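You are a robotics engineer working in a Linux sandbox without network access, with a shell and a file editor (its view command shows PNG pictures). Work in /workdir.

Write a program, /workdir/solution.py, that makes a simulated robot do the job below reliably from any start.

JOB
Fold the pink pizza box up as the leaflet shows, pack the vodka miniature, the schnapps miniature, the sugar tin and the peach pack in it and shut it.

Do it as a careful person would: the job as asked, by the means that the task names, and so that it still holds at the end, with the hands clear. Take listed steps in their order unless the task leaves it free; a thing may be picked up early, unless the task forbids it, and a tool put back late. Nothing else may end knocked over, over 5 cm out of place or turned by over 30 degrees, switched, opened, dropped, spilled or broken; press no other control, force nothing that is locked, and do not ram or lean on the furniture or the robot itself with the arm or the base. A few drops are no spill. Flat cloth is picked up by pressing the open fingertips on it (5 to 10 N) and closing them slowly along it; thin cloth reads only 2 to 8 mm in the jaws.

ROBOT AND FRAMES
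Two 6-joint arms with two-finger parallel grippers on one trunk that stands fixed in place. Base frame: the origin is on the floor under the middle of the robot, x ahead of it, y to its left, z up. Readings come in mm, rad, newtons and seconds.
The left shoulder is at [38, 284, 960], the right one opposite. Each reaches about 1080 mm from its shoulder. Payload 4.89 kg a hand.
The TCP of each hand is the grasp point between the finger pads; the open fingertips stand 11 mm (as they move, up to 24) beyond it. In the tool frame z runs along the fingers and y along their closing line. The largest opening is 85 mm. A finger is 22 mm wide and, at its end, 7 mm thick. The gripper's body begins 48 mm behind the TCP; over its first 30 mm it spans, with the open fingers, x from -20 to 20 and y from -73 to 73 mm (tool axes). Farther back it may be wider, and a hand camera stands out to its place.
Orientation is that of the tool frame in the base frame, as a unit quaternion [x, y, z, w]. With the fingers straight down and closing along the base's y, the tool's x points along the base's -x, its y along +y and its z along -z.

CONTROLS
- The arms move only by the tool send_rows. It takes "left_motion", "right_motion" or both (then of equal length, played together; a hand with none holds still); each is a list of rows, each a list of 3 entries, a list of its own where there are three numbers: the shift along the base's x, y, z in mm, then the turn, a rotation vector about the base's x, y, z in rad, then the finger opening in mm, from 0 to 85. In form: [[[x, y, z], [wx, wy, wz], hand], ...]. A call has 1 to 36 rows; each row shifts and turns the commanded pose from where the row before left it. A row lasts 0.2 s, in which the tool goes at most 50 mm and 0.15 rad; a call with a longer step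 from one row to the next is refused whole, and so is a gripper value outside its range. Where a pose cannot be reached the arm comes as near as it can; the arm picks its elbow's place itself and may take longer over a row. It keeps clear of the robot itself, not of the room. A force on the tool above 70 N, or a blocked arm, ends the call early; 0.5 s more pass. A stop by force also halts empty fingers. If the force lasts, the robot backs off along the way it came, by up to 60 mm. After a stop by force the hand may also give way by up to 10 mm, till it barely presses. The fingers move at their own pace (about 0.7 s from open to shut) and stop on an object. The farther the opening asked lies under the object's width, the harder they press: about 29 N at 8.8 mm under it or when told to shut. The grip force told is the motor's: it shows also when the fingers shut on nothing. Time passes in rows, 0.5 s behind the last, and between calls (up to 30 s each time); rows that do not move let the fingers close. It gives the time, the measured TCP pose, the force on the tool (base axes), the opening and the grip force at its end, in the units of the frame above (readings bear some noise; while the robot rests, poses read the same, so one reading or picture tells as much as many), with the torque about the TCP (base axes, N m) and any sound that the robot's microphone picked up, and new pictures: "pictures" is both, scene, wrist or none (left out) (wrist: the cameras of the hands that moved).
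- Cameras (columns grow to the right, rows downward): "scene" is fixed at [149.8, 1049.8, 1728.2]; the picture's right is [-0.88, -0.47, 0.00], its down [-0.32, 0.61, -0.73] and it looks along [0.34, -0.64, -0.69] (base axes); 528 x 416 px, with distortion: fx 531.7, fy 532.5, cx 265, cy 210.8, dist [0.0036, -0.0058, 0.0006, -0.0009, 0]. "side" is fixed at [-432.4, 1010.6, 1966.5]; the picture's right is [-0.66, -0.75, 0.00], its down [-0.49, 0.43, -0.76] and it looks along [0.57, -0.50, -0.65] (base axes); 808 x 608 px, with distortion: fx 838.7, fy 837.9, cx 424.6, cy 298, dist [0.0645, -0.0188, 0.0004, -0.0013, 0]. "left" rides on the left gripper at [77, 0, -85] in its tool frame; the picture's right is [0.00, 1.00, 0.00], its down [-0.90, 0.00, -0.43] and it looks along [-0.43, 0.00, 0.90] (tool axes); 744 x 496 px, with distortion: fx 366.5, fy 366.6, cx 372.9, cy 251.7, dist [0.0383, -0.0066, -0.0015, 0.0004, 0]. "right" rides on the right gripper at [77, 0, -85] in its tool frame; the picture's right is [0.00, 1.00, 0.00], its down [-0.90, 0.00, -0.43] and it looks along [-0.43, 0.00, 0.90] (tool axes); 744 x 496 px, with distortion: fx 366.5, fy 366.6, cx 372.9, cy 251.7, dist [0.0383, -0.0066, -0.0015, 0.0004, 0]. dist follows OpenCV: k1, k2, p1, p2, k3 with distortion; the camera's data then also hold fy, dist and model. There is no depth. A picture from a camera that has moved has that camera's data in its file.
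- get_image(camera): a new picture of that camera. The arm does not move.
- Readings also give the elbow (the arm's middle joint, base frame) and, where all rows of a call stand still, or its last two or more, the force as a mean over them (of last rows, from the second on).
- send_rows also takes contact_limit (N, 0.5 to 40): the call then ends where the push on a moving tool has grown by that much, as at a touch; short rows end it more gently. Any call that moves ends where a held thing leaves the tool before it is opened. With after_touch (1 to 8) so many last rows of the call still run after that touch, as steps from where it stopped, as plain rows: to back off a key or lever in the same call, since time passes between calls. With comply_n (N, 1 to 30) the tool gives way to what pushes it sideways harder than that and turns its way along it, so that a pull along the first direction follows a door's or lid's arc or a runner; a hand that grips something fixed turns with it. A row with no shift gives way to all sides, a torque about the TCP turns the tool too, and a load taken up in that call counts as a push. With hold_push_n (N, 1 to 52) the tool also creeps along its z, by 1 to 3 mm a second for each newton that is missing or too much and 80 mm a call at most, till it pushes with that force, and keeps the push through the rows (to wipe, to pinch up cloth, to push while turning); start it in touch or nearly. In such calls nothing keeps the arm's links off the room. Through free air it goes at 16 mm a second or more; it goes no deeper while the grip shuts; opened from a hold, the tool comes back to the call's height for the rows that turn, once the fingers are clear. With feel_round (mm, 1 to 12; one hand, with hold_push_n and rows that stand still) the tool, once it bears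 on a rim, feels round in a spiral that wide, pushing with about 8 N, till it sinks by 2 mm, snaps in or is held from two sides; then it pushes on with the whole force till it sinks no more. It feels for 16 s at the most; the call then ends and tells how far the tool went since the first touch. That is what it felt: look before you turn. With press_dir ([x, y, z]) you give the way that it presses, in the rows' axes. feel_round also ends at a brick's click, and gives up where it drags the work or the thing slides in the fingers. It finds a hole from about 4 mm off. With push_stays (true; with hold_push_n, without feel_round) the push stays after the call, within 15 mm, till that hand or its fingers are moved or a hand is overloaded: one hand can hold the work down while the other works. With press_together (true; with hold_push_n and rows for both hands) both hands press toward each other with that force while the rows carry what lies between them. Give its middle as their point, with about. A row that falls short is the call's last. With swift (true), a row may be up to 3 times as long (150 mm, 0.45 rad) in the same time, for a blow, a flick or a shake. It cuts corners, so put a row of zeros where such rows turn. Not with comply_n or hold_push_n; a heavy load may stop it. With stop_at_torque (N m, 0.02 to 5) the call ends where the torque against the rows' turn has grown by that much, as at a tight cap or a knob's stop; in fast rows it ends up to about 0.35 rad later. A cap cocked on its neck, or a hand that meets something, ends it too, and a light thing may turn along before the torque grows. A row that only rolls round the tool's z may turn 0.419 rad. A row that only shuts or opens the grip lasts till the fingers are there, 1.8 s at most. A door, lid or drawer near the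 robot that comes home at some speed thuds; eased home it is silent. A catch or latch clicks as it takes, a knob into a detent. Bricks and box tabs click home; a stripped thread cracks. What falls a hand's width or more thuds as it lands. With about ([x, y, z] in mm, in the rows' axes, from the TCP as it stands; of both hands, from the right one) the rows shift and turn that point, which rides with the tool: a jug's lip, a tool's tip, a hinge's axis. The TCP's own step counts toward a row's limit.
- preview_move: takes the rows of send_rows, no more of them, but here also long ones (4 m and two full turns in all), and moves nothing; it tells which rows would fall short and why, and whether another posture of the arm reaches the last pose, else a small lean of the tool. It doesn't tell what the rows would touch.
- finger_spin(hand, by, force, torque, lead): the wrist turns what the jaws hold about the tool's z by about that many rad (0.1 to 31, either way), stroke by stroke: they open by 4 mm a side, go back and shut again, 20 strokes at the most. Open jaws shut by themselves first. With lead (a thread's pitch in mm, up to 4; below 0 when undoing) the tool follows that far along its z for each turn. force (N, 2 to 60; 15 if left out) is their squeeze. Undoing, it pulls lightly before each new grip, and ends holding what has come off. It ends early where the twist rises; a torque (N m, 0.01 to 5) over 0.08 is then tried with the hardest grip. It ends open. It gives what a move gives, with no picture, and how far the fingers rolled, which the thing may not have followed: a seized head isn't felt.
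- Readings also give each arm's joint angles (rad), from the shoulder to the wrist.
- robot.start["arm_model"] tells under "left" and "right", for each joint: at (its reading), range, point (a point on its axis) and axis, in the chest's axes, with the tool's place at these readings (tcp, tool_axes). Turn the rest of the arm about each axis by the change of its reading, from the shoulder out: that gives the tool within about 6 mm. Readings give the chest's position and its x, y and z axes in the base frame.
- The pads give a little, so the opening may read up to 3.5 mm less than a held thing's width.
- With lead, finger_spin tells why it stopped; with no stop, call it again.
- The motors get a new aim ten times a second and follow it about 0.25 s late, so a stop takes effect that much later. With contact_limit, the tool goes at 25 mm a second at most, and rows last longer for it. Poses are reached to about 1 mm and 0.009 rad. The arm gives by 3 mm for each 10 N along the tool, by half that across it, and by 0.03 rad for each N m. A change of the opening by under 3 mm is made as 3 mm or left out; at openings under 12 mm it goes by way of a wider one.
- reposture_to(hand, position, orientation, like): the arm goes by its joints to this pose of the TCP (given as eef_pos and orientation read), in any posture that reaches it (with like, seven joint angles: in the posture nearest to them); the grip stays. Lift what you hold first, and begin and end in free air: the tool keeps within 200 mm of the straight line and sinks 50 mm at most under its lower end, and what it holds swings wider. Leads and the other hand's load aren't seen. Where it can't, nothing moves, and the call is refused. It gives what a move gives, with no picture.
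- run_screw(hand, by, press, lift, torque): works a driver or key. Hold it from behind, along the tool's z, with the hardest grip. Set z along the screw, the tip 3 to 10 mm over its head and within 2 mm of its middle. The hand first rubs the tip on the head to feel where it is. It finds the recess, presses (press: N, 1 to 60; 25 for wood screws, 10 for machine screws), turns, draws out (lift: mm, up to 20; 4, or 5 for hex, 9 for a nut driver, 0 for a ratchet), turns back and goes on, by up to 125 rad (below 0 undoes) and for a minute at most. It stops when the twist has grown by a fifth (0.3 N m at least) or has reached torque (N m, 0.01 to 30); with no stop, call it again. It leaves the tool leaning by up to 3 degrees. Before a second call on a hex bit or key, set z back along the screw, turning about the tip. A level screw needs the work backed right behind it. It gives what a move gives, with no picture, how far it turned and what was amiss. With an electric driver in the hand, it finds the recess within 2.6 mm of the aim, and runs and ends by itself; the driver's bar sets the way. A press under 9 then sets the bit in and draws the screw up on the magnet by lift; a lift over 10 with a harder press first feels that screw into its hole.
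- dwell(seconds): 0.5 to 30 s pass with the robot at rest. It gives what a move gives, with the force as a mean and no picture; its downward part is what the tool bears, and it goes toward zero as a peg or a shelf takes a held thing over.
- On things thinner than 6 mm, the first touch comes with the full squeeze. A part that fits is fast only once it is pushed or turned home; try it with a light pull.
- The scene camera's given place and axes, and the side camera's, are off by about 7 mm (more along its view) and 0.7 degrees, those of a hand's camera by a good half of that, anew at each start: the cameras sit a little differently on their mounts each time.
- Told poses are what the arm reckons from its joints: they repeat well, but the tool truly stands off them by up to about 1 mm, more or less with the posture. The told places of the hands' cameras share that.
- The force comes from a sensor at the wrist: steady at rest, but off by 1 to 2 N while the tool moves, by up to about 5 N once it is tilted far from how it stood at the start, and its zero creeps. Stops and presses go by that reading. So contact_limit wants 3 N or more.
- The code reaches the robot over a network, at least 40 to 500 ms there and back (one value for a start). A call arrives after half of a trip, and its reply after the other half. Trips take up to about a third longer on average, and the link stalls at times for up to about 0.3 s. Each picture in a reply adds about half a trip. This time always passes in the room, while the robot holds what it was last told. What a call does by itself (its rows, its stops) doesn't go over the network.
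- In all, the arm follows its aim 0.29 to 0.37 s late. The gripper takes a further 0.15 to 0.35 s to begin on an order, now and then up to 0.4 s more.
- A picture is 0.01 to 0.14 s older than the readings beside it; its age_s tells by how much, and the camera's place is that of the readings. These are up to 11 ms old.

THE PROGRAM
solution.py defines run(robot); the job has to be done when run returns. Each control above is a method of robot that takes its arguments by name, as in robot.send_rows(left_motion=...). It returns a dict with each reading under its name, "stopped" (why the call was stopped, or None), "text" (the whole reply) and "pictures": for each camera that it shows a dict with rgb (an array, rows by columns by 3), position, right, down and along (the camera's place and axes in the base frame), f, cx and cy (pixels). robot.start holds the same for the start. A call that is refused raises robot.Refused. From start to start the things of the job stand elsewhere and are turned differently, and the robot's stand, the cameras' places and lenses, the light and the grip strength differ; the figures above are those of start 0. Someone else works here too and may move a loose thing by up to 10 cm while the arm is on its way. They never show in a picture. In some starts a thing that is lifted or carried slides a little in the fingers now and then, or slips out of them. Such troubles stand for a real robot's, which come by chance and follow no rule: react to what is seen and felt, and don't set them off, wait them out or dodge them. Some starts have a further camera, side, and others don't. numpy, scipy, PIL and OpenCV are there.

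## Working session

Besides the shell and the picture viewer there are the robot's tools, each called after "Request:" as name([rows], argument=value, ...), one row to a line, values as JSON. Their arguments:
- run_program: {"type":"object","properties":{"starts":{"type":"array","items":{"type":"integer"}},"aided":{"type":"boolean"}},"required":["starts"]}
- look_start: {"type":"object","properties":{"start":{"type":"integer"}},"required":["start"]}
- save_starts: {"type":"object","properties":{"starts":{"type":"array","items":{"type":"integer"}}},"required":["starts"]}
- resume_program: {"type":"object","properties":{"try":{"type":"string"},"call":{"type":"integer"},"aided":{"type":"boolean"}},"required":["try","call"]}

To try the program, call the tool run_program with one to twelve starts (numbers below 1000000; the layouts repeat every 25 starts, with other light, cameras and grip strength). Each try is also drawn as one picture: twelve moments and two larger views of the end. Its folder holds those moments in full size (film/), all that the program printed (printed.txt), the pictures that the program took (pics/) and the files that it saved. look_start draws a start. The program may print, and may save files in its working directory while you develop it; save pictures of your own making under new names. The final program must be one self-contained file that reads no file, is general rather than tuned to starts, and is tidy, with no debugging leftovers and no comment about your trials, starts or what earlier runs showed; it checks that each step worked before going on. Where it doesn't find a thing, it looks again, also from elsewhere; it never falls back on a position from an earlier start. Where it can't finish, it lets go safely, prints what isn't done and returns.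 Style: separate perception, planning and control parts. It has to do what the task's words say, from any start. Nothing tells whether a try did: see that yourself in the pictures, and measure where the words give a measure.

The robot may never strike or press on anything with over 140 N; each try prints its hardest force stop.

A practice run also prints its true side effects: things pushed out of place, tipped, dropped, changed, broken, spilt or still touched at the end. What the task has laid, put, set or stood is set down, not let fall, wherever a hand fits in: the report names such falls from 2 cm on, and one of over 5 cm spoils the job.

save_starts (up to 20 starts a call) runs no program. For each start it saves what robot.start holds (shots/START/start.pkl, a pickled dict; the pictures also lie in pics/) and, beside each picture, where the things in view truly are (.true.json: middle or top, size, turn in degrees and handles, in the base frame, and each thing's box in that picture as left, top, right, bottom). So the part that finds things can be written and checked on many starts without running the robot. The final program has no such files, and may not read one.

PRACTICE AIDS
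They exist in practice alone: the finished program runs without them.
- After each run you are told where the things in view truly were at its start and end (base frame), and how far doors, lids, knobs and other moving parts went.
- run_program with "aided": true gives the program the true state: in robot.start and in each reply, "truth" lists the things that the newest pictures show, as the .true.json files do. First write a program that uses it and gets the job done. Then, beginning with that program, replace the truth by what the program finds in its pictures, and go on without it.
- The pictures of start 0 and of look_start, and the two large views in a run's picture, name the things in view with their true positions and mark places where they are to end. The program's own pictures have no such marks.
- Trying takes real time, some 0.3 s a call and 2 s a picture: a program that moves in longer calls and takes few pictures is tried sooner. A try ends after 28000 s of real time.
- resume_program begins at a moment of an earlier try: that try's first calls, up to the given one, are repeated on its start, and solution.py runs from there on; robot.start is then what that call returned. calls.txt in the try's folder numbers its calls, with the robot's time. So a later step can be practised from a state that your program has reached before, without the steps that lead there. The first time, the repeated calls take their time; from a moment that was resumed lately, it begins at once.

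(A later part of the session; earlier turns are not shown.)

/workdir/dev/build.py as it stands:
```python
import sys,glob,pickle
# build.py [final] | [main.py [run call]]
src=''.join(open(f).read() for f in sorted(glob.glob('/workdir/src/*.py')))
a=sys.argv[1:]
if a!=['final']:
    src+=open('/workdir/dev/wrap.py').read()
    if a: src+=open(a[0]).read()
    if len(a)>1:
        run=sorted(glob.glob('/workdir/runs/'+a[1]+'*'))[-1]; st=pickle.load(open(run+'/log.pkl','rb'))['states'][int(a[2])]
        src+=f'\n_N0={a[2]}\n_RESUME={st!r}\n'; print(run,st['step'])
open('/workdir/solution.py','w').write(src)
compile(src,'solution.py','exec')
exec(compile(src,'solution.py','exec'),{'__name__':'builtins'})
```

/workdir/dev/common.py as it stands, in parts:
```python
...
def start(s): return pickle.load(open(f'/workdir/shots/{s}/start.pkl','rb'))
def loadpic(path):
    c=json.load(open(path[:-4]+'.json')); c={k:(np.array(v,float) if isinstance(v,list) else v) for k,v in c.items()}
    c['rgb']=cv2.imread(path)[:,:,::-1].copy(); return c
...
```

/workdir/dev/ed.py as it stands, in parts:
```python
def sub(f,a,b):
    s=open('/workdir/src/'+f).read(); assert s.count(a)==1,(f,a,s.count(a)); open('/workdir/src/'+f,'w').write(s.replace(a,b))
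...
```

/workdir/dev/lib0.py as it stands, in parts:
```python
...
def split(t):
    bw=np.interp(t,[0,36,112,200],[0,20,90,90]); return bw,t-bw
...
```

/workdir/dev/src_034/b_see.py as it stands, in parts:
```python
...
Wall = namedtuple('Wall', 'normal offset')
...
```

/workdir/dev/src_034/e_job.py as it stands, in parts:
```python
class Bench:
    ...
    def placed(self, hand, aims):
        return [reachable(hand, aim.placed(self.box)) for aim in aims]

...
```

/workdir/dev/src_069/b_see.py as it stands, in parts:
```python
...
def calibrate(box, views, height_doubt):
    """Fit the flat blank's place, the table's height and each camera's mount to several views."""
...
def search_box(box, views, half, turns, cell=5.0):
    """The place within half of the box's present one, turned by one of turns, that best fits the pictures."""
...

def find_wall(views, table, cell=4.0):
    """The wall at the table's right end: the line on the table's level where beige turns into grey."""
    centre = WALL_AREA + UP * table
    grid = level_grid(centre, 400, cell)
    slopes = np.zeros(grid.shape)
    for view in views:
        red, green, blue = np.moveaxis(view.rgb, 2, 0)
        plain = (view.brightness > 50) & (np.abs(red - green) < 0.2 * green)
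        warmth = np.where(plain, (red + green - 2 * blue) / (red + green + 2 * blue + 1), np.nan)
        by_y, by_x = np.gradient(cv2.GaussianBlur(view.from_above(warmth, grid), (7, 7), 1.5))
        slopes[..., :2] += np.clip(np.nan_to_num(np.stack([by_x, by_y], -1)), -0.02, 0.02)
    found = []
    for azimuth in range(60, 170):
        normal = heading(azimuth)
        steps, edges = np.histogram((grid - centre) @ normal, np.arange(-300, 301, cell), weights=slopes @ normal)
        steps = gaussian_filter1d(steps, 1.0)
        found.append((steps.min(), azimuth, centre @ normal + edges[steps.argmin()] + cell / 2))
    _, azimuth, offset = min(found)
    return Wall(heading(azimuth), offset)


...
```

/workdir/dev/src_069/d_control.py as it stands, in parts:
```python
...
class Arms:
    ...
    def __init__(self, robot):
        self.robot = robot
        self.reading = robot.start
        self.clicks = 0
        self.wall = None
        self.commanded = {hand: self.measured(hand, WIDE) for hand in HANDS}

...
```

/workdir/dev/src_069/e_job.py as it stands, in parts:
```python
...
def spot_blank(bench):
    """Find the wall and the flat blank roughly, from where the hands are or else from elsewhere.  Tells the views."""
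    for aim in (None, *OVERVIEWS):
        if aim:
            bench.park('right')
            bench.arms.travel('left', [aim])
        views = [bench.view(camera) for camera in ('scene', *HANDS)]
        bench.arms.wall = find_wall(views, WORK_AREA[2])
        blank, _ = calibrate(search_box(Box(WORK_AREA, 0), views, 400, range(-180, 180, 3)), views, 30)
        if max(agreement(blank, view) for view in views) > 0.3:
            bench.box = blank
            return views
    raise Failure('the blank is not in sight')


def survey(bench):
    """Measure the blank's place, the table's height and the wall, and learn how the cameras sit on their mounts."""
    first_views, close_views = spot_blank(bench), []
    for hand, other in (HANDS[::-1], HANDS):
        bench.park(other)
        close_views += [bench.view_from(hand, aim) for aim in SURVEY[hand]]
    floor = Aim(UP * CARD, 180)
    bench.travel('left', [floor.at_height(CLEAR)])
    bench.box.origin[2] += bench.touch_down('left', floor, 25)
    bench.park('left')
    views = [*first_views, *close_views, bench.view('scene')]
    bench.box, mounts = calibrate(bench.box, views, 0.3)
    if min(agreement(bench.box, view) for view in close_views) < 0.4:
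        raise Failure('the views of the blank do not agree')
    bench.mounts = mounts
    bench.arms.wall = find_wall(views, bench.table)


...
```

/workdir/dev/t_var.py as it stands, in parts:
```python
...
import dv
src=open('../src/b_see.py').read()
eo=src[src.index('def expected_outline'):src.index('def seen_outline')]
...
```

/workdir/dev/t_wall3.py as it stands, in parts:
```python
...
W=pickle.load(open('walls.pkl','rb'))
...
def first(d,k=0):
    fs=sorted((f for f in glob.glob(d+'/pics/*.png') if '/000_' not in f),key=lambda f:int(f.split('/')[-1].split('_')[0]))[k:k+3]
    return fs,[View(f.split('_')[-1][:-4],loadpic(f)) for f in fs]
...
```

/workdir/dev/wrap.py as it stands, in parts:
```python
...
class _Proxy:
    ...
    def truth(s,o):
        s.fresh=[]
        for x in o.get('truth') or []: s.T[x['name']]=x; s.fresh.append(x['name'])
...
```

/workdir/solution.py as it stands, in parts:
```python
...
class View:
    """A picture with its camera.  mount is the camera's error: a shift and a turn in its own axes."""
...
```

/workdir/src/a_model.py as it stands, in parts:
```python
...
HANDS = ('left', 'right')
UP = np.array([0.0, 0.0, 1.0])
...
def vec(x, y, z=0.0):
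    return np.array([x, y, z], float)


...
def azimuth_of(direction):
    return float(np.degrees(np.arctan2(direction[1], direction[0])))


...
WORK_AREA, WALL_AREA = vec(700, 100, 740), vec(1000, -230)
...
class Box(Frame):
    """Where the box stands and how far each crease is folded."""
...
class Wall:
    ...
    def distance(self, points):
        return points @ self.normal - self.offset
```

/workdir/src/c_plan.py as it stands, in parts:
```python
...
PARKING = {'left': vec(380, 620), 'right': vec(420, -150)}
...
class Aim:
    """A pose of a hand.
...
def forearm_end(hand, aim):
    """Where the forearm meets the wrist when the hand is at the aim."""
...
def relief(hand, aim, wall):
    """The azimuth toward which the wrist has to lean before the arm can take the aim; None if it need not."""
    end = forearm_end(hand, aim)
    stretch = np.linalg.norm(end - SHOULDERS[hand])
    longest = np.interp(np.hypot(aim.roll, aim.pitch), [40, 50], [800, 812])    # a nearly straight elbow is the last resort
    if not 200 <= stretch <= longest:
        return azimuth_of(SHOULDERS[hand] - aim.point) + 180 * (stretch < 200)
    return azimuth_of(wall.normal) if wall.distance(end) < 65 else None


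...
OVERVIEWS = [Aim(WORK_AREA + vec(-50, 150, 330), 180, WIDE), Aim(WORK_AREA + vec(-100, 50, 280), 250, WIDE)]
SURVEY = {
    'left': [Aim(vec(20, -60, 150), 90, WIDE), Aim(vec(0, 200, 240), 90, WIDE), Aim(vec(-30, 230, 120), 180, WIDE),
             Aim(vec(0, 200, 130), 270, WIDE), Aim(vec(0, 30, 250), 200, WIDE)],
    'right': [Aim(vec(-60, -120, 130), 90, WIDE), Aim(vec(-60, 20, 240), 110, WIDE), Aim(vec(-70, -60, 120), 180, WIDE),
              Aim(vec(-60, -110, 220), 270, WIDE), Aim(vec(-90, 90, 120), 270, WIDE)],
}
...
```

View /workdir/dev/m.png

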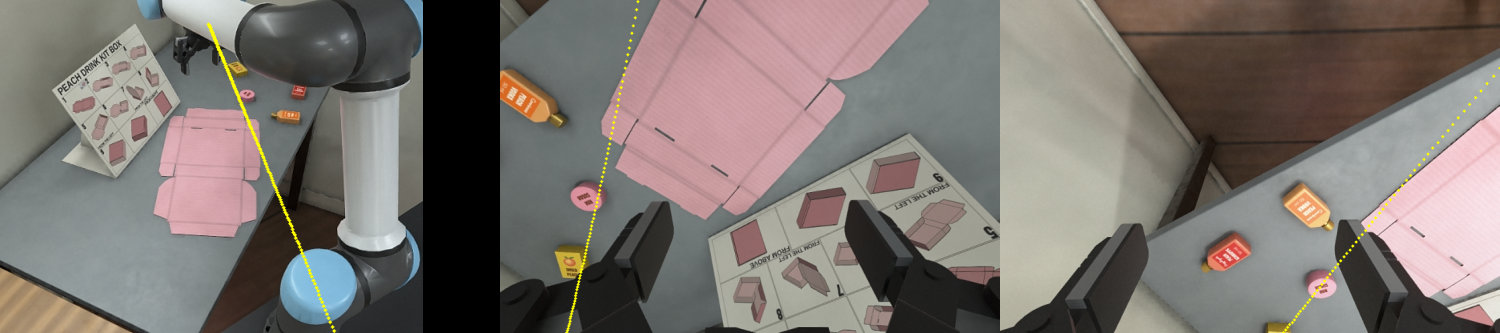

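```bash
cd /workdir/dev && python3 - <<'E'
from ed import *
sub('b_see.py','''def find_wall(views, table, cell=4.0):
    """The wall at the table's right end: the line on the table's level where beige turns into grey."""
    centre = WALL_AREA + UP * table
''','''def find_wall(views, blank, cell=4.0):
    """The wall at the table's right end: the line on the table's level, clear of the blank, where beige turns into grey."""
    centre = WALL_AREA + UP * blank.origin[2]
''')
sub('b_see.py',"""        steps = gaussian_filter1d(steps, 1.0)
""","""        steps = gaussian_filter1d(steps, 1.0) * ((blank.origin - centre) @ normal - edges[1:] > 350)
""")
sub('e_job.py',"""        bench.arms.wall = find_wall(views, WORK_AREA[2])
        blank, _ = calibrate(search_box(Box(WORK_AREA, 0), views, 400, range(-180, 180, 3)), views, 30)
""","""        blank, _ = calibrate(search_box(Box(WORK_AREA, 0), views, 400, range(-180, 180, 3)), views, 30)
        bench.arms.wall = find_wall(views, blank)
""")
sub('e_job.py',"find_wall(views, bench.table)","find_wall(views, bench.box)")
E
cat > t_wall4.py <<'E'
from t_wall3 import *
def one(d):
    i=int(d.split('start')[1]); T=Wall(*W[i%25]); o=vec(*truth(i%25)['pink pizza box']['centre'][:2],740); p=o-T.distance(o)*T.normal
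    fs,views=first(d)
    blank,_=calibrate(search_box(Box(WORK_AREA, 0), views, 400, range(-180, 180, 3)), views, 30)
    w=find_wall(views,blank); return i,round(azimuth_of(w.normal)-azimuth_of(T.normal)),round(w.distance(p)),round(T.distance(o)),round(blank.origin[2]-740)
from multiprocessing import Pool
R=np.array(Pool(4).map(one,D)); print(R.min(0),R.max(0)); print(R[(abs(R[:,1])>3)|(abs(R[:,2])>30)])
E
timeout 550 python3 t_wall4.py; python3 dry.py 2>&1 | tail -5
```

```text
[ 50  -1 -82 474  -5] [323  42   8 600   9]
[[321  42 -82 585   1]]
20 927 p0 p5 SLIDE suga [-37.6  13.7] p25 p20 [('arm', 8, 'shut the lid>shut_lid:12 lcam-knuck')]
21 898 p0 p0 p10 p25 []
22 904 p0 p15 p25 p15 []
23 901 p0 p5 p25 p20 [('arm', 12, 'shut the lid>shut_lid:12 lcam-knuck')]
24 901 p0 p5 p20 p0 [('arm', 7, 'fold the left wing>park:9 rcam-w2')]
```

```bash
cd /workdir/dev && python3 - <<'E'
from dv import *
W=pickle.load(open('walls.pkl','rb')); out=[]
for i in range(25):
    t=truth(i)['pink pizza box']; wall=Wall(*W[i]); box=Box(vec(*t['centre'][:2],740),t['yaw'])
    A=[(h,a.placed(box)) for h in HANDS for a in SURVEY[h]]+[('left',a) for a in OVERVIEWS]+[(h,Aim(PARKING[h]+UP*940,180)) for h in HANDS]
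    s=pickle.load(open(f'/workdir/shots/{i}/start.pkl','rb')); st=Aim(np.array(s['right_eef_pos']),180)
    out.append((round(min(wall.distance(forearm_end(h,a)) for h,a in A)),round(wall.distance(forearm_end('right',st)))))
print(out)
E
grep -n "wall" dry.py | head; sed -n 1,40p ../src/e_job.py
```

```text
[(291, 186), (206, 153), (283, 150), (136, 75), (206, 97), (272, 202), (180, 105), (248, 156), (248, 190), (204, 120), (226, 169), (285, 179), (200, 120), (345, 201), (230, 216), (270, 167), (246, 197), (241, 116), (253, 154), (230, 135), (274, 142), (316, 123), (288, 113), (261, 105), (180, 127)]
4:W=pickle.load(open('/workdir/dev/walls.pkl','rb'))
43:                s.rec('wall',(a[:,:3]@W[s.i][0]-W[s.i][1]-a[:,3]).min()+10,full)
55:    dv.find_things=lambda *a:dict(things); dv.find_wall=lambda v,t:Wall(W[i][0],W[i][1]+(float(__import__('os').environ.get('E',0)) if len(v)==3 else 0))
60:    def ml(bench): bench.travel("right",[LID_LOOKOUT]); return bench.box.angles["lid"]+bench.box.angles["back wall"]
62:    def rd(bench): RD(bench); bench.box=bench.box.folded({'inner wall':40}); RD(bench)  # FROM_BEHIND


# ======================================================================================
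# The job
# ======================================================================================

def spot_blank(bench):
    """Find the wall and the flat blank roughly, from where the hands are or else from elsewhere.  Tells the views."""
    for aim in (None, *OVERVIEWS):
        if aim:
            bench.park('right')
            bench.arms.travel('left', [aim])
        views = [bench.view(camera) for camera in ('scene', *HANDS)]
        blank, _ = calibrate(search_box(Box(WORK_AREA, 0), views, 400, range(-180, 180, 3)), views, 30)
        bench.arms.wall = find_wall(views, blank)
        if max(agreement(blank, view) for view in views) > 0.3:
            bench.box = blank
            return views
    raise Failure('the blank is not in sight')


def survey(bench):
    """Measure the blank's place, the table's height and the wall, and learn how the cameras sit on their mounts."""
    first_views, close_views = spot_blank(bench), []
    for hand, other in (HANDS[::-1], HANDS):
        bench.park(other)
        close_views += [bench.view_from(hand, aim) for aim in SURVEY[hand]]
    floor = Aim(UP * CARD, 180)
    bench.travel('left', [floor.at_height(CLEAR)])
    bench.box.origin[2] += bench.touch_down('left', floor, 25)
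    bench.park('left')
    views = [*first_views, *close_views, bench.view('scene')]
    bench.box, mounts = calibrate(bench.box, views, 0.3)
    if min(agreement(bench.box, view) for view in close_views) < 0.4:
        raise Failure('the views of the blank do not agree')
    bench.mounts = mounts
    bench.arms.wall = find_wall(views, bench.box)


def catch_edge(bench, hand, crease, first):
```

```bash
cd /workdir/dev && python3 - <<'E'
from ed import *
sub('e_job.py',"        bench.arms.wall = find_wall(views, blank)\n","")
sub('e_job.py',"Find the wall and the flat blank roughly,","Find the flat blank roughly,")
sub('c_plan.py',"return azimuth_of(wall.normal) if wall.distance(end) < 65 else None","return azimuth_of(wall.normal) if wall and wall.distance(end) < 65 else None")
sub('d_control.py',"        self.wall = None\n","        self.wall = None        # till it is found, the hands keep to the blank and to their parking places\n")
E
cat > t_wall5.py <<'E'
from t_wall3 import *
def one(d):
    i=int(d.split('start')[1]); T=Wall(*W[i%25]); t=truth(i%25)['pink pizza box']; o=vec(*t['centre'][:2],740); p=o-T.distance(o)*T.normal
    fs=sorted((f for f in glob.glob(d+'/pics/*.png') if '/000_' not in f),key=lambda f:int(f.split('/')[-1].split('_')[0]))
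    fs=fs[:3]+fs[6:17] if i==321 else fs[:14]
    views=[View(f.split('_')[-1][:-4],loadpic(f)) for f in fs]
    blank,_=calibrate(Box(o,t['yaw']), views, 0.3)
    w=find_wall(views,blank); return i,round(azimuth_of(w.normal)-azimuth_of(T.normal)),round(w.distance(p))
from multiprocessing import Pool
R=np.array(Pool(4).map(one,D)); print(len(R),R.min(0),R.max(0)); print(R[(abs(R[:,1])>2)|(abs(R[:,2])>15)|(R[:,0]==321)])
E
timeout 500 python3 t_wall5.py; python3 dry.py 2>&1 | tail -3; cd ..; python3 dev/build.py final; diff dev/solution_070.py solution.py; grep -nE "open\(|pickle|truth" solution.py
```

```text
70 [50 -1 -6] [323   1   4]
[[321  -1  -1]]
22 904 p0 p15 p25 p15 []
23 901 p0 p5 p25 p20 [('arm', 12, 'shut the lid>shut_lid:12 lcam-knuck')]
24 901 p0 p5 p20 p0 [('arm', 7, 'fold the left wing>park:9 rcam-w2')]
8a9
> from contextlib import suppress
432,434c433,435
< def find_wall(views, table, cell=4.0):
<     """The wall at the table's right end: the line on the table's level where beige turns into grey."""
<     centre = WALL_AREA + UP * table
---
> def find_wall(views, blank, cell=4.0):
>     """The wall at the table's right end: the line on the table's level, clear of the blank, where beige turns into grey."""
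>     centre = WALL_AREA + UP * blank.origin[2]
447c448
<         steps = gaussian_filter1d(steps, 1.0)
---
>         steps = gaussian_filter1d(steps, 1.0) * ((blank.origin - centre) @ normal - edges[1:] > 350)
601c602,603
<     if not 200 <= stretch <= 800:
---
>     longest = np.interp(np.hypot(aim.roll, aim.pitch), [40, 50], [800, 812])    # a nearly straight elbow is the last resort
>     if not 200 <= stretch <= longest:
603c605
<     return azimuth_of(wall.normal) if wall.distance(end) < 65 else None
---
>     return azimuth_of(wall.normal) if wall and wall.distance(end) < 65 else None
856,859c858,866
<     """Shut fingers on the thing's top: turned, and off its middle toward an azimuth, if they need room."""
<     middle = thing.place(vec(thing.kind.grip, 0, 20))
<     aims = [touching(reachable('right', Aim(middle + offset * heading(toward), azimuth_of(wall.normal) + turn), wall), -UP)
<             for offset, turn in product((0, 8), (0, 30, 60, 90, 120, -30))]
---
>     """Shut fingers on the thing's top: turned, and off its middle toward an azimuth, if they need room or reach."""
>     middle, aims = thing.place(vec(thing.kind.grip, 0, 20)), []
>     for offset, turn in product((0, 8), (0, 30, 60, 90, 120, -30)):
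>         with suppress(Failure):
>             aim = reachable('right', Aim(middle + offset * heading(toward), azimuth_of(wall.normal) + turn), wall)
>             if aim.pitch < 40:      # the camera stays off the table
>                 aims.append(touching(aim, -UP))
>     if not aims:
>         raise Failure(f'the {thing.name} lies out of reach')
897c904
<         self.wall = None
---
>         self.wall = None        # till it is found, the hands keep to the blank and to their parking places
1081c1088
<     """Find the wall and the flat blank roughly, from where the hands are or else from elsewhere.  Tells the views."""
---
>     """Find the flat blank roughly, from where the hands are or else from elsewhere.  Tells the views."""
1087d1093
<         bench.arms.wall = find_wall(views, WORK_AREA[2])
1110c1116
<     bench.arms.wall = find_wall(views, bench.table)
---
>     bench.arms.wall = find_wall(views, bench.box)
```

```bash
cd /workdir && python3 dev/build.py final && cp solution.py dev/solution_076.py && cp -r src dev/src_076 && tail -8 solution.py && grep -cE "open\(|pickle|truth|_Proxy" solution.py
```

```text
def run(robot):
    bench = Bench(robot)
    for number, step in enumerate(STEPS):
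        if not carry_out(bench, *step):
            print('Not done:', ', '.join(title for title, *_ in STEPS[number:]) + '.')
            return
    print('The box is folded, packed and shut.')
0
```

Request:
run_program(starts=[413,414,415,416,417,418,419,420,421,422,423,424])

```text
start 413: the program ran to its end; ended at 1098 s after 391 calls; force stops 0; side effects: none; picture: runs/076_start413/film.png
truly, at the start (base frame, mm): pink pizza box middle [748.0, 147.0, 741.0], turned 43.0 degrees; vodka miniature middle [1039.0, -268.0, 750.0], turned 112.0 degrees; pink pizza box inside top [747.0, 148.0, 743.0], turned 43.0 degrees; schnapps miniature middle [951.0, -113.0, 750.0], turned -174.0 degrees; sugar tin middle [846.0, -145.0, 750.0], turned -15.0 degrees; peach pack middle [1083.0, -162.0, 750.0], turned -177.0 degrees; pink pizza box back wall middle [668.0, 231.0, 741.0], turned to -0.0 degrees (shut 90.0, open 0.0); pink pizza box left back ear middle [577.0, 145.0, 741.0], turned to 0.0 degrees (shut 90.0, open 0.0); pink pizza box lid middle [592.0, 312.0, 741.0], turned to 0.0 degrees (shut 90.0, open 0.0); pink pizza box left lid wing middle [506.0, 235.0, 741.0], turned to 0.0 degrees (shut 90.0, open 0.0); pink pizza box left side middle [656.0, 60.0, 741.0], turned to 0.0 degrees (shut 90.0, open 0.0); pink pizza box right back ear middle [761.0, 317.0, 741.0], turned to 0.0 degrees (shut 90.0, open 0.0); pink pizza box right lid wing middle [675.0, 394.0, 741.0], turned to 0.0 degrees (shut 90.0, open 0.0); pink pizza box lid flap middle [519.0, 390.0, 741.0], turned to 0.0 degrees (shut 90.0, open 0.0); pink pizza box right side middle [840.0, 233.0, 741.0], turned to 0.0 degrees (shut 90.0, open 0.0); pink pizza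 box left front ear middle [737.0, -25.0, 741.0], turned to -0.0 degrees (shut 90.0, open 0.0)
truly, at the end (base frame, mm): pink pizza box middle [745.0, 143.0, 741.0], turned 44.0 degrees; vodka miniature middle [693.0, 148.0, 753.0], turned 134.0 degrees; pink pizza box inside top [744.0, 145.0, 743.0], turned 44.0 degrees; pink pizza box left side middle [672.0, 73.0, 766.0], turned to 89.9 degrees (shut 90.0, open 0.0); pink pizza box left lid wing middle [673.0, 80.0, 770.0], turned to 94.9 degrees (shut 90.0, open 0.0); pink pizza box left back ear middle [630.0, 156.0, 766.0], turned to 89.4 degrees (shut 90.0, open 0.0); pink pizza box left front ear middle [754.0, 30.0, 766.0], turned to 89.6 degrees (shut 90.0, open 0.0); mixer bottle plinth middle [348.0, 1026.0, 776.0], turned -60.0 degrees
truly, parts that move: pink pizza box back wall turns from 90 (shut) to 0 (open) degrees: -0 at the start, -0 to 90.6 on the way, 87.5 at the end; pink pizza box left back ear turns from 90 (shut) to 0 (open) degrees: 0 at the start, -37.2 to 155.4 on the way, 89.4 at the end; pink pizza box lid turns from 90 (shut) to 0 (open) degrees: 0 at the start, 0 to 93.2 on the way, 93.1 at the end; pink pizza box left lid wing turns from 90 (shut) to 0 (open) degrees: 0 at the start, 0 to 160.7 on the way, 94.9 at the end; pink pizza box left side turns from 90 (shut) to 0 (open) degrees: 0 at the start, 0 to 148.9 on the way, 89.9 at the end; pink pizza box right back ear turns from 90 (shut) to 0 (open) degrees: 0 at the start, -27.9 to 153.4 on the way, 90.3 at the end; pink pizza box right lid wing turns from 90 (shut) to 0 (open) degrees: 0 at the start, 0 to 159.8 on the way, 94.3 at the end; pink pizza box lid flap turns from 90 (shut) to 0 (open) degrees: 0 at the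 start, 0 to 129 on the way, 86.5 at the end
The box is folded, packed and shut.

start 414: the program ran to its end; ended at 952 s after 382 calls; force stops 0; side effects: none; picture: runs/076_start414/film.png
truly, at the start (base frame, mm): pink pizza box middle [767.0, 103.0, 741.0], turned 49.0 degrees; vodka miniature middle [682.0, -145.0, 750.0], turned -93.0 degrees; pink pizza box inside top [766.0, 104.0, 743.0], turned 49.0 degrees; schnapps miniature middle [853.0, -237.0, 750.0], turned 64.0 degrees; sugar tin middle [888.0, -138.0, 750.0], turned 67.0 degrees; peach pack middle [1020.0, -127.0, 750.0], turned 77.0 degrees; pink pizza box left lid wing middle [518.0, 168.0, 741.0], turned to 0.0 degrees (shut 90.0, open 0.0); pink pizza box lid flap middle [516.0, 323.0, 741.0], turned to 0.0 degrees (shut 90.0, open 0.0); pink pizza box lid middle [597.0, 253.0, 741.0], turned to 0.0 degrees (shut 90.0, open 0.0); pink pizza box left back ear middle [597.0, 85.0, 741.0], turned to 0.0 degrees (shut 90.0, open 0.0); pink pizza box back wall middle [680.0, 180.0, 741.0], turned to -0.0 degrees (shut 90.0, open 0.0); pink pizza box right lid wing middle [671.0, 342.0, 741.0], turned to 0.0 degrees (shut 90.0, open 0.0); pink pizza box left front ear middle [773.0, -69.0, 741.0], turned to -0.0 degrees (shut 90.0, open 0.0); pink pizza box right back ear middle [763.0, 274.0, 741.0], turned to 0.0 degrees (shut 90.0, open 0.0); pink pizza box left side middle [684.0, 8.0, 741.0], turned to 0.0 degrees (shut 90.0, open 0.0)
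truly, at the end (base frame, mm): pink pizza box middle [758.0, 100.0, 741.0], turned 50.0 degrees; vodka miniature middle [705.0, 101.0, 753.0], turned -40.0 degrees; schnapps miniature middle [751.0, 58.0, 753.0], turned 140.0 degrees; sugar tin middle [752.0, 166.0, 753.0], turned 119.0 degrees; peach pack middle [807.0, 122.0, 753.0], turned 140.0 degrees; pink pizza box left side middle [693.0, 22.0, 766.0], turned to 89.6 degrees (shut 90.0, open 0.0); pink pizza box left lid wing middle [693.0, 29.0, 770.0], turned to 92.6 degrees (shut 90.0, open 0.0); pink pizza box left back ear middle [642.0, 100.0, 766.0], turned to 89.4 degrees (shut 90.0, open 0.0); pink pizza box left front ear middle [779.0, -12.0, 766.0], turned to 89.6 degrees (shut 90.0, open 0.0); pink pizza box back wall middle [686.0, 160.0, 766.0], turned to 87.5 degrees (shut 90.0, open 0.0); pink pizza box lid middle [752.0, 105.0, 789.0], turned to 93.6 degrees (shut 90.0, open 0.0)
truly, parts that move: pink pizza box left lid wing turns from 90 (shut) to 0 (open) degrees: 0 at the start, 0 to 157.6 on the way, 92.6 at the end; pink pizza box lid flap turns from 90 (shut) to 0 (open) degrees: 0 at the start, 0 to 127 on the way, 86.1 at the end; pink pizza box lid turns from 90 (shut) to 0 (open) degrees: 0 at the start, 0 to 93.6 on the way, 93.6 at the end; pink pizza box left back ear turns from 90 (shut) to 0 (open) degrees: 0 at the start, -36.2 to 155 on the way, 89.4 at the end; pink pizza box back wall turns from 90 (shut) to 0 (open) degrees: -0 at the start, -0 to 90.6 on the way, 87.5 at the end; pink pizza box right lid wing turns from 90 (shut) to 0 (open) degrees: 0 at the start, 0 to 159.6 on the way, 93.8 at the end; pink pizza box left front ear turns from 90 (shut) to 0 (open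) degrees: -0 at the start, -36.2 to 140.3 on the way, 89.6 at the end; pink pizza box right back ear turns from 90 (shut) to 0 (open) degrees: 0 at the start, -34.7 to 154.1 on the way, 90.6 at the end
Trying to pack the schnapps miniature: the fingers met something at the schnapps miniature.
The box is folded, packed and shut.

start 415: the program ran to its end; ended at 942 s after 390 calls; force stops 0; side effects: none; picture: runs/076_start415/film.png
truly, at the start (base frame, mm): pink pizza box middle [659.0, 201.0, 741.0], turned 47.0 degrees; vodka miniature middle [720.0, -76.0, 750.0], turned 136.0 degrees; pink pizza box inside top [658.0, 202.0, 743.0], turned 47.0 degrees; schnapps miniature middle [852.0, -97.0, 750.0], turned 139.0 degrees; sugar tin middle [817.0, -268.0, 750.0], turned 125.0 degrees; peach pack middle [1004.0, 24.0, 750.0], turned 123.0 degrees; pink pizza box right back ear middle [659.0, 372.0, 741.0], turned to 0.0 degrees (shut 90.0, open 0.0); pink pizza box right side middle [744.0, 293.0, 741.0], turned to 0.0 degrees (shut 90.0, open 0.0); pink pizza box back wall middle [573.0, 280.0, 741.0], turned to -0.0 degrees (shut 90.0, open 0.0); pink pizza box right lid wing middle [568.0, 442.0, 741.0], turned to 0.0 degrees (shut 90.0, open 0.0); leaflet middle [963.0, 390.0, 873.0], turned -60.0 degrees; pink pizza box lid middle [492.0, 355.0, 741.0], turned to 0.0 degrees (shut 90.0, open 0.0); pink pizza box right front ear middle [831.0, 214.0, 741.0], turned to -0.0 degrees (shut 90.0, open 0.0); pink pizza box front wall middle [744.0, 122.0, 741.0], turned to -0.0 degrees (shut 90.0, open 0.0); pink pizza box left back ear middle [488.0, 187.0, 741.0], turned to 0.0 degrees (shut 90.0, open 0.0); pink pizza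 box wall top middle [765.0, 103.0, 741.0], turned to -0.0 degrees (shut 90.0, open 0.0)
truly, at the end (base frame, mm): pink pizza box middle [653.0, 198.0, 741.0], turned 48.0 degrees; vodka miniature middle [604.0, 197.0, 753.0], turned 139.0 degrees; pink pizza box inside top [652.0, 199.0, 743.0], turned 48.0 degrees; schnapps miniature middle [647.0, 153.0, 753.0], turned 138.0 degrees; sugar tin middle [654.0, 261.0, 753.0], turned -125.0 degrees; peach pack middle [706.0, 216.0, 753.0], turned 138.0 degrees; pink pizza box left side middle [585.0, 123.0, 766.0], turned to 90.1 degrees (shut 90.0, open 0.0); pink pizza box left lid wing middle [587.0, 131.0, 770.0], turned to 98.3 degrees (shut 90.0, open 0.0); pink pizza box left front ear middle [670.0, 85.0, 766.0], turned to 89.6 degrees (shut 90.0, open 0.0); pink pizza box left back ear middle [538.0, 203.0, 766.0], turned to 89.4 degrees (shut 90.0, open 0.0); pink pizza box right back ear middle [638.0, 313.0, 766.0], turned to 89.4 degrees (shut 90.0, open 0.0); pink pizza box wall top middle [719.0, 139.0, 791.0], turned to 89.5 degrees (shut 90.0, open 0.0)
truly, parts that move: pink pizza box right back ear turns from 90 (shut) to 0 (open) degrees: 0 at the start, -28.2 to 154.6 on the way, 89.4 at the end; pink pizza box right side turns from 90 (shut) to 0 (open) degrees: 0 at the start, 0 to 146.8 on the way, 89.4 at the end; pink pizza box back wall turns from 90 (shut) to 0 (open) degrees: -0 at the start, -0 to 90.5 on the way, 87.5 at the end; pink pizza box right lid wing turns from 90 (shut) to 0 (open) degrees: 0 at the start, 0 to 160.2 on the way, 94.3 at the end; pink pizza box lid turns from 90 (shut) to 0 (open) degrees: 0 at the start, 0 to 93.4 on the way, 93.3 at the end; pink pizza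 box right front ear turns from 90 (shut) to 0 (open) degrees: -0 at the start, -28.2 to 138.9 on the way, 89.6 at the end; pink pizza box front wall turns from 90 (shut) to 0 (open) degrees: -0 at the start, -0 to 91 on the way, 89.4 at the end; pink pizza box left back ear turns from 90 (shut) to 0 (open) degrees: 0 at the start, -39.4 to 153.2 on the way, 89.4 at the end
The box is folded, packed and shut.

start 416: the program ran to its end; ended at 968 s after 407 calls; force stops 0; side effects: none; picture: runs/076_start416/film.png
truly, at the start (base frame, mm): pink pizza box middle [696.0, 216.0, 741.0], turned 46.0 degrees; vodka miniature middle [632.0, -60.0, 750.0], turned -23.0 degrees; pink pizza box inside top [695.0, 218.0, 743.0], turned 46.0 degrees; schnapps miniature middle [699.0, -203.0, 750.0], turned -160.0 degrees; sugar tin middle [896.0, 43.0, 750.0], turned 67.0 degrees; peach pack middle [790.0, -219.0, 750.0], turned -176.0 degrees; pink pizza box lid middle [533.0, 374.0, 741.0], turned to 0.0 degrees (shut 90.0, open 0.0); pink pizza box left lid wing middle [450.0, 293.0, 741.0], turned to 0.0 degrees (shut 90.0, open 0.0); pink pizza box back wall middle [612.0, 297.0, 741.0], turned to -0.0 degrees (shut 90.0, open 0.0); pink pizza box left back ear middle [525.0, 206.0, 741.0], turned to 0.0 degrees (shut 90.0, open 0.0); pink pizza box lid flap middle [456.0, 448.0, 741.0], turned to 0.0 degrees (shut 90.0, open 0.0); pink pizza box right lid wing middle [611.0, 460.0, 741.0], turned to 0.0 degrees (shut 90.0, open 0.0); pink pizza box left side middle [608.0, 126.0, 741.0], turned to 0.0 degrees (shut 90.0, open 0.0); pink pizza box right back ear middle [700.0, 387.0, 741.0], turned to 0.0 degrees (shut 90.0, open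 0.0); pink pizza box right side middle [784.0, 307.0, 741.0], turned to 0.0 degrees (shut 90.0, open 0.0); pink pizza box front wall middle [780.0, 136.0, 741.0], turned to -0.0 degrees (shut 90.0, open 0.0)
truly, at the end (base frame, mm): pink pizza box middle [692.0, 214.0, 741.0], turned 45.0 degrees; vodka miniature middle [641.0, 217.0, 753.0], turned -44.0 degrees; pink pizza box inside top [691.0, 215.0, 743.0], turned 45.0 degrees; schnapps miniature middle [684.0, 168.0, 753.0], turned 136.0 degrees; sugar tin middle [695.0, 278.0, 753.0], turned 99.0 degrees; peach pack middle [747.0, 231.0, 753.0], turned -45.0 degrees; pink pizza box left side middle [621.0, 142.0, 766.0], turned to 89.4 degrees (shut 90.0, open 0.0); pink pizza box left lid wing middle [622.0, 149.0, 770.0], turned to 93.8 degrees (shut 90.0, open 0.0); pink pizza box left front ear middle [704.0, 100.0, 766.0], turned to 89.6 degrees (shut 90.0, open 0.0); pink pizza box left back ear middle [577.0, 224.0, 766.0], turned to 89.4 degrees (shut 90.0, open 0.0)
truly, parts that move: pink pizza box lid turns from 90 (shut) to 0 (open) degrees: 0 at the start, -0.1 to 93.7 on the way, 93.6 at the end; pink pizza box left lid wing turns from 90 (shut) to 0 (open) degrees: 0 at the start, 0 to 159.4 on the way, 93.8 at the end; pink pizza box back wall turns from 90 (shut) to 0 (open) degrees: -0 at the start, -0 to 90.5 on the way, 87.5 at the end; pink pizza box left back ear turns from 90 (shut) to 0 (open) degrees: 0 at the start, -27.9 to 155.6 on the way, 89.4 at the end; pink pizza box lid flap turns from 90 (shut) to 0 (open) degrees: 0 at the start, 0 to 129.3 on the way, 86.1 at the end; pink pizza box right lid wing turns from 90 (shut) to 0 (open) degrees: 0 at the start, 0 to 159.8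 on the way, 94.1 at the end; pink pizza box left side turns from 90 (shut) to 0 (open) degrees: 0 at the start, 0 to 146.7 on the way, 89.4 at the end; pink pizza box right back ear turns from 90 (shut) to 0 (open) degrees: 0 at the start, -32.3 to 153.2 on the way, 90.1 at the end
Trying to lock the front wall: the inner wall sprang back.
The box is folded, packed and shut.

start 417: the program ran to its end; ended at 999 s after 388 calls; force stops 0; side effects: none; picture: runs/076_start417/film.png
truly, at the start (base frame, mm): pink pizza box middle [681.0, 159.0, 741.0], turned 50.0 degrees; vodka miniature middle [727.0, -121.0, 750.0], turned 147.0 degrees; pink pizza box inside top [680.0, 160.0, 743.0], turned 50.0 degrees; schnapps miniature middle [900.0, -102.0, 750.0], turned 83.0 degrees; sugar tin middle [943.0, -20.0, 750.0], turned 42.0 degrees; peach pack middle [720.0, -231.0, 750.0], turned 90.0 degrees; pink pizza box right back ear middle [673.0, 330.0, 741.0], turned to 0.0 degrees (shut 90.0, open 0.0); leaflet middle [906.0, 403.0, 873.0], turned -60.0 degrees; pink pizza box right side middle [762.0, 256.0, 741.0], turned to 0.0 degrees (shut 90.0, open 0.0); pink pizza box right lid wing middle [579.0, 396.0, 741.0], turned to 0.0 degrees (shut 90.0, open 0.0); pink pizza box back wall middle [592.0, 234.0, 741.0], turned to -0.0 degrees (shut 90.0, open 0.0); pink pizza box lid middle [507.0, 305.0, 741.0], turned to 0.0 degrees (shut 90.0, open 0.0); pink pizza box left front ear middle [691.0, -13.0, 741.0], turned to -0.0 degrees (shut 90.0, open 0.0); pink pizza box right front ear middle [852.0, 181.0, 741.0], turned to -0.0 degrees (shut 90.0, open 0.0); pink pizza box front wall middle [771.0, 85.0, 741.0], turned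 to -0.0 degrees (shut 90.0, open 0.0); pink pizza box left side middle [600.0, 62.0, 741.0], turned to 0.0 degrees (shut 90.0, open 0.0)
truly, at the end (base frame, mm): pink pizza box middle [676.0, 156.0, 741.0], turned 50.0 degrees; vodka miniature middle [620.0, 150.0, 753.0], turned 140.0 degrees; pink pizza box inside top [675.0, 157.0, 743.0], turned 50.0 degrees; schnapps miniature middle [668.0, 108.0, 753.0], turned 141.0 degrees; sugar tin middle [672.0, 220.0, 753.0], turned 95.0 degrees; peach pack middle [727.0, 180.0, 753.0], turned 141.0 degrees; pink pizza box left side middle [611.0, 78.0, 766.0], turned to 90.2 degrees (shut 90.0, open 0.0); pink pizza box left lid wing middle [612.0, 85.0, 770.0], turned to 93.7 degrees (shut 90.0, open 0.0); pink pizza box left back ear middle [561.0, 156.0, 766.0], turned to 89.5 degrees (shut 90.0, open 0.0); pink pizza box left front ear middle [698.0, 44.0, 766.0], turned to 89.6 degrees (shut 90.0, open 0.0); pink pizza box lid middle [671.0, 161.0, 789.0], turned to 93.6 degrees (shut 90.0, open 0.0); pink pizza box wall top middle [744.0, 100.0, 791.0], turned to 88.4 degrees (shut 90.0, open 0.0); pink pizza box lid flap middle [738.0, 105.0, 767.0], turned to 86.1 degrees (shut 90.0, open 0.0); pink pizza box inner wall middle [741.0, 102.0, 767.0], turned to 90.8 degrees (shut 90.0, open 0.0); pink pizza box back wall middle [605.0, 215.0, 766.0], turned to 87.5 degrees (shut 90.0, open 0.0); pink pizza box front wall middle [747.0, 98.0, 766.0], turned to 89.4 degrees (shut 90.0, open 0.0)
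truly, parts that move: pink pizza box right back ear turns from 90 (shut) to 0 (open) degrees: 0 at the start, -44 to 154.6 on the way, 90.8 at the end; pink pizza box right side turns from 90 (shut) to 0 (open) degrees: 0 at the start, 0 to 150.6 on the way, 90.3 at the end; pink pizza box right lid wing turns from 90 (shut) to 0 (open) degrees: 0 at the start, 0 to 159.9 on the way, 94.2 at the end; pink pizza box back wall turns from 90 (shut) to 0 (open) degrees: -0 at the start, -0 to 90.6 on the way, 87.5 at the end; pink pizza box lid turns from 90 (shut) to 0 (open) degrees: 0 at the start, 0 to 93.6 on the way, 93.6 at the end; pink pizza box left front ear turns from 90 (shut) to 0 (open) degrees: -0 at the start, -40.7 to 139.1 on the way, 89.6 at the end; pink pizza box right front ear turns from 90 (shut) to 0 (open) degrees: -0 at the start, -44 to 139.3 on the way, 89.6 at the end; pink pizza box front wall turns from 90 (shut) to 0 (open) degrees: -0 at the start, -0 to 90.9 on the way, 89.4 at the end
The box is folded, packed and shut.

start 418: the program ran to its end; ended at 1108 s after 408 calls; force stops 0; side effects: none; picture: runs/076_start418/film.png
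truly, at the start (base frame, mm): pink pizza box middle [774.0, 200.0, 741.0], turned 18.0 degrees; vodka miniature middle [822.0, -77.0, 750.0], turned -49.0 degrees; pink pizza box inside top [773.0, 201.0, 743.0], turned 18.0 degrees; schnapps miniature middle [920.0, -117.0, 750.0], turned 14.0 degrees; sugar tin middle [990.0, 39.0, 750.0], turned -153.0 degrees; peach pack middle [1011.0, -104.0, 750.0], turned -12.0 degrees; pink pizza box left lid wing middle [592.0, 383.0, 741.0], turned to 0.0 degrees (shut 90.0, open 0.0); pink pizza box left back ear middle [618.0, 270.0, 741.0], turned to 0.0 degrees (shut 90.0, open 0.0); pink pizza box left front ear middle [691.0, 49.0, 741.0], turned to -0.0 degrees (shut 90.0, open 0.0); pink pizza box lid middle [703.0, 416.0, 741.0], turned to 0.0 degrees (shut 90.0, open 0.0); pink pizza box left side middle [654.0, 160.0, 741.0], turned to 0.0 degrees (shut 90.0, open 0.0); pink pizza box back wall middle [738.0, 310.0, 741.0], turned to -0.0 degrees (shut 90.0, open 0.0); pink pizza box lid flap middle [670.0, 517.0, 741.0], turned to 0.0 degrees (shut 90.0, open 0.0)
truly, at the end (base frame, mm): pink pizza box middle [798.0, 107.0, 741.0], turned 18.0 degrees; vodka miniature middle [754.0, 135.0, 753.0], turned -72.0 degrees; pink pizza box inside top [798.0, 108.0, 743.0], turned 18.0 degrees; schnapps miniature middle [768.0, 73.0, 753.0], turned 108.0 degrees; sugar tin middle [828.0, 163.0, 753.0], turned -160.0 degrees; peach pack middle [853.0, 99.0, 753.0], turned -72.0 degrees; pink pizza box left side middle [701.0, 76.0, 766.0], turned to 89.5 degrees (shut 90.0, open 0.0); pink pizza box left lid wing middle [705.0, 82.0, 770.0], turned to 92.9 degrees (shut 90.0, open 0.0); pink pizza box left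 front ear middle [756.0, 1.0, 766.0], turned to 89.6 degrees (shut 90.0, open 0.0)
truly, parts that move: pink pizza box left lid wing turns from 90 (shut) to 0 (open) degrees: 0 at the start, 0 to 157.5 on the way, 92.9 at the end; pink pizza box left back ear turns from 90 (shut) to 0 (open) degrees: 0 at the start, -28.7 to 155.6 on the way, 89.4 at the end; pink pizza box left front ear turns from 90 (shut) to 0 (open) degrees: -0 at the start, -28.7 to 139.1 on the way, 89.6 at the end; pink pizza box lid turns from 90 (shut) to 0 (open) degrees: 0 at the start, 0 to 93.3 on the way, 93.3 at the end; pink pizza box left side turns from 90 (shut) to 0 (open) degrees: 0 at the start, 0 to 146.9 on the way, 89.5 at the end; pink pizza box back wall turns from 90 (shut) to 0 (open) degrees: -0 at the start, -0.3 to 90.5 on the way, 87.5 at the end; pink pizza box lid flap turns from 90 (shut) to 0 (open) degrees: 0 at the start, 0 to 127.7 on the way, 86.4 at the end; pink pizza box front wall turns from 90 (shut) to 0 (open) degrees: -0 at the start, -0 to 91.2 on the way, 89.4 at the end
The box is folded, packed and shut.

start 419: the program ran to its end; ended at 1051 s after 390 calls; force stops 0; side effects: none; picture: runs/076_start419/film.png
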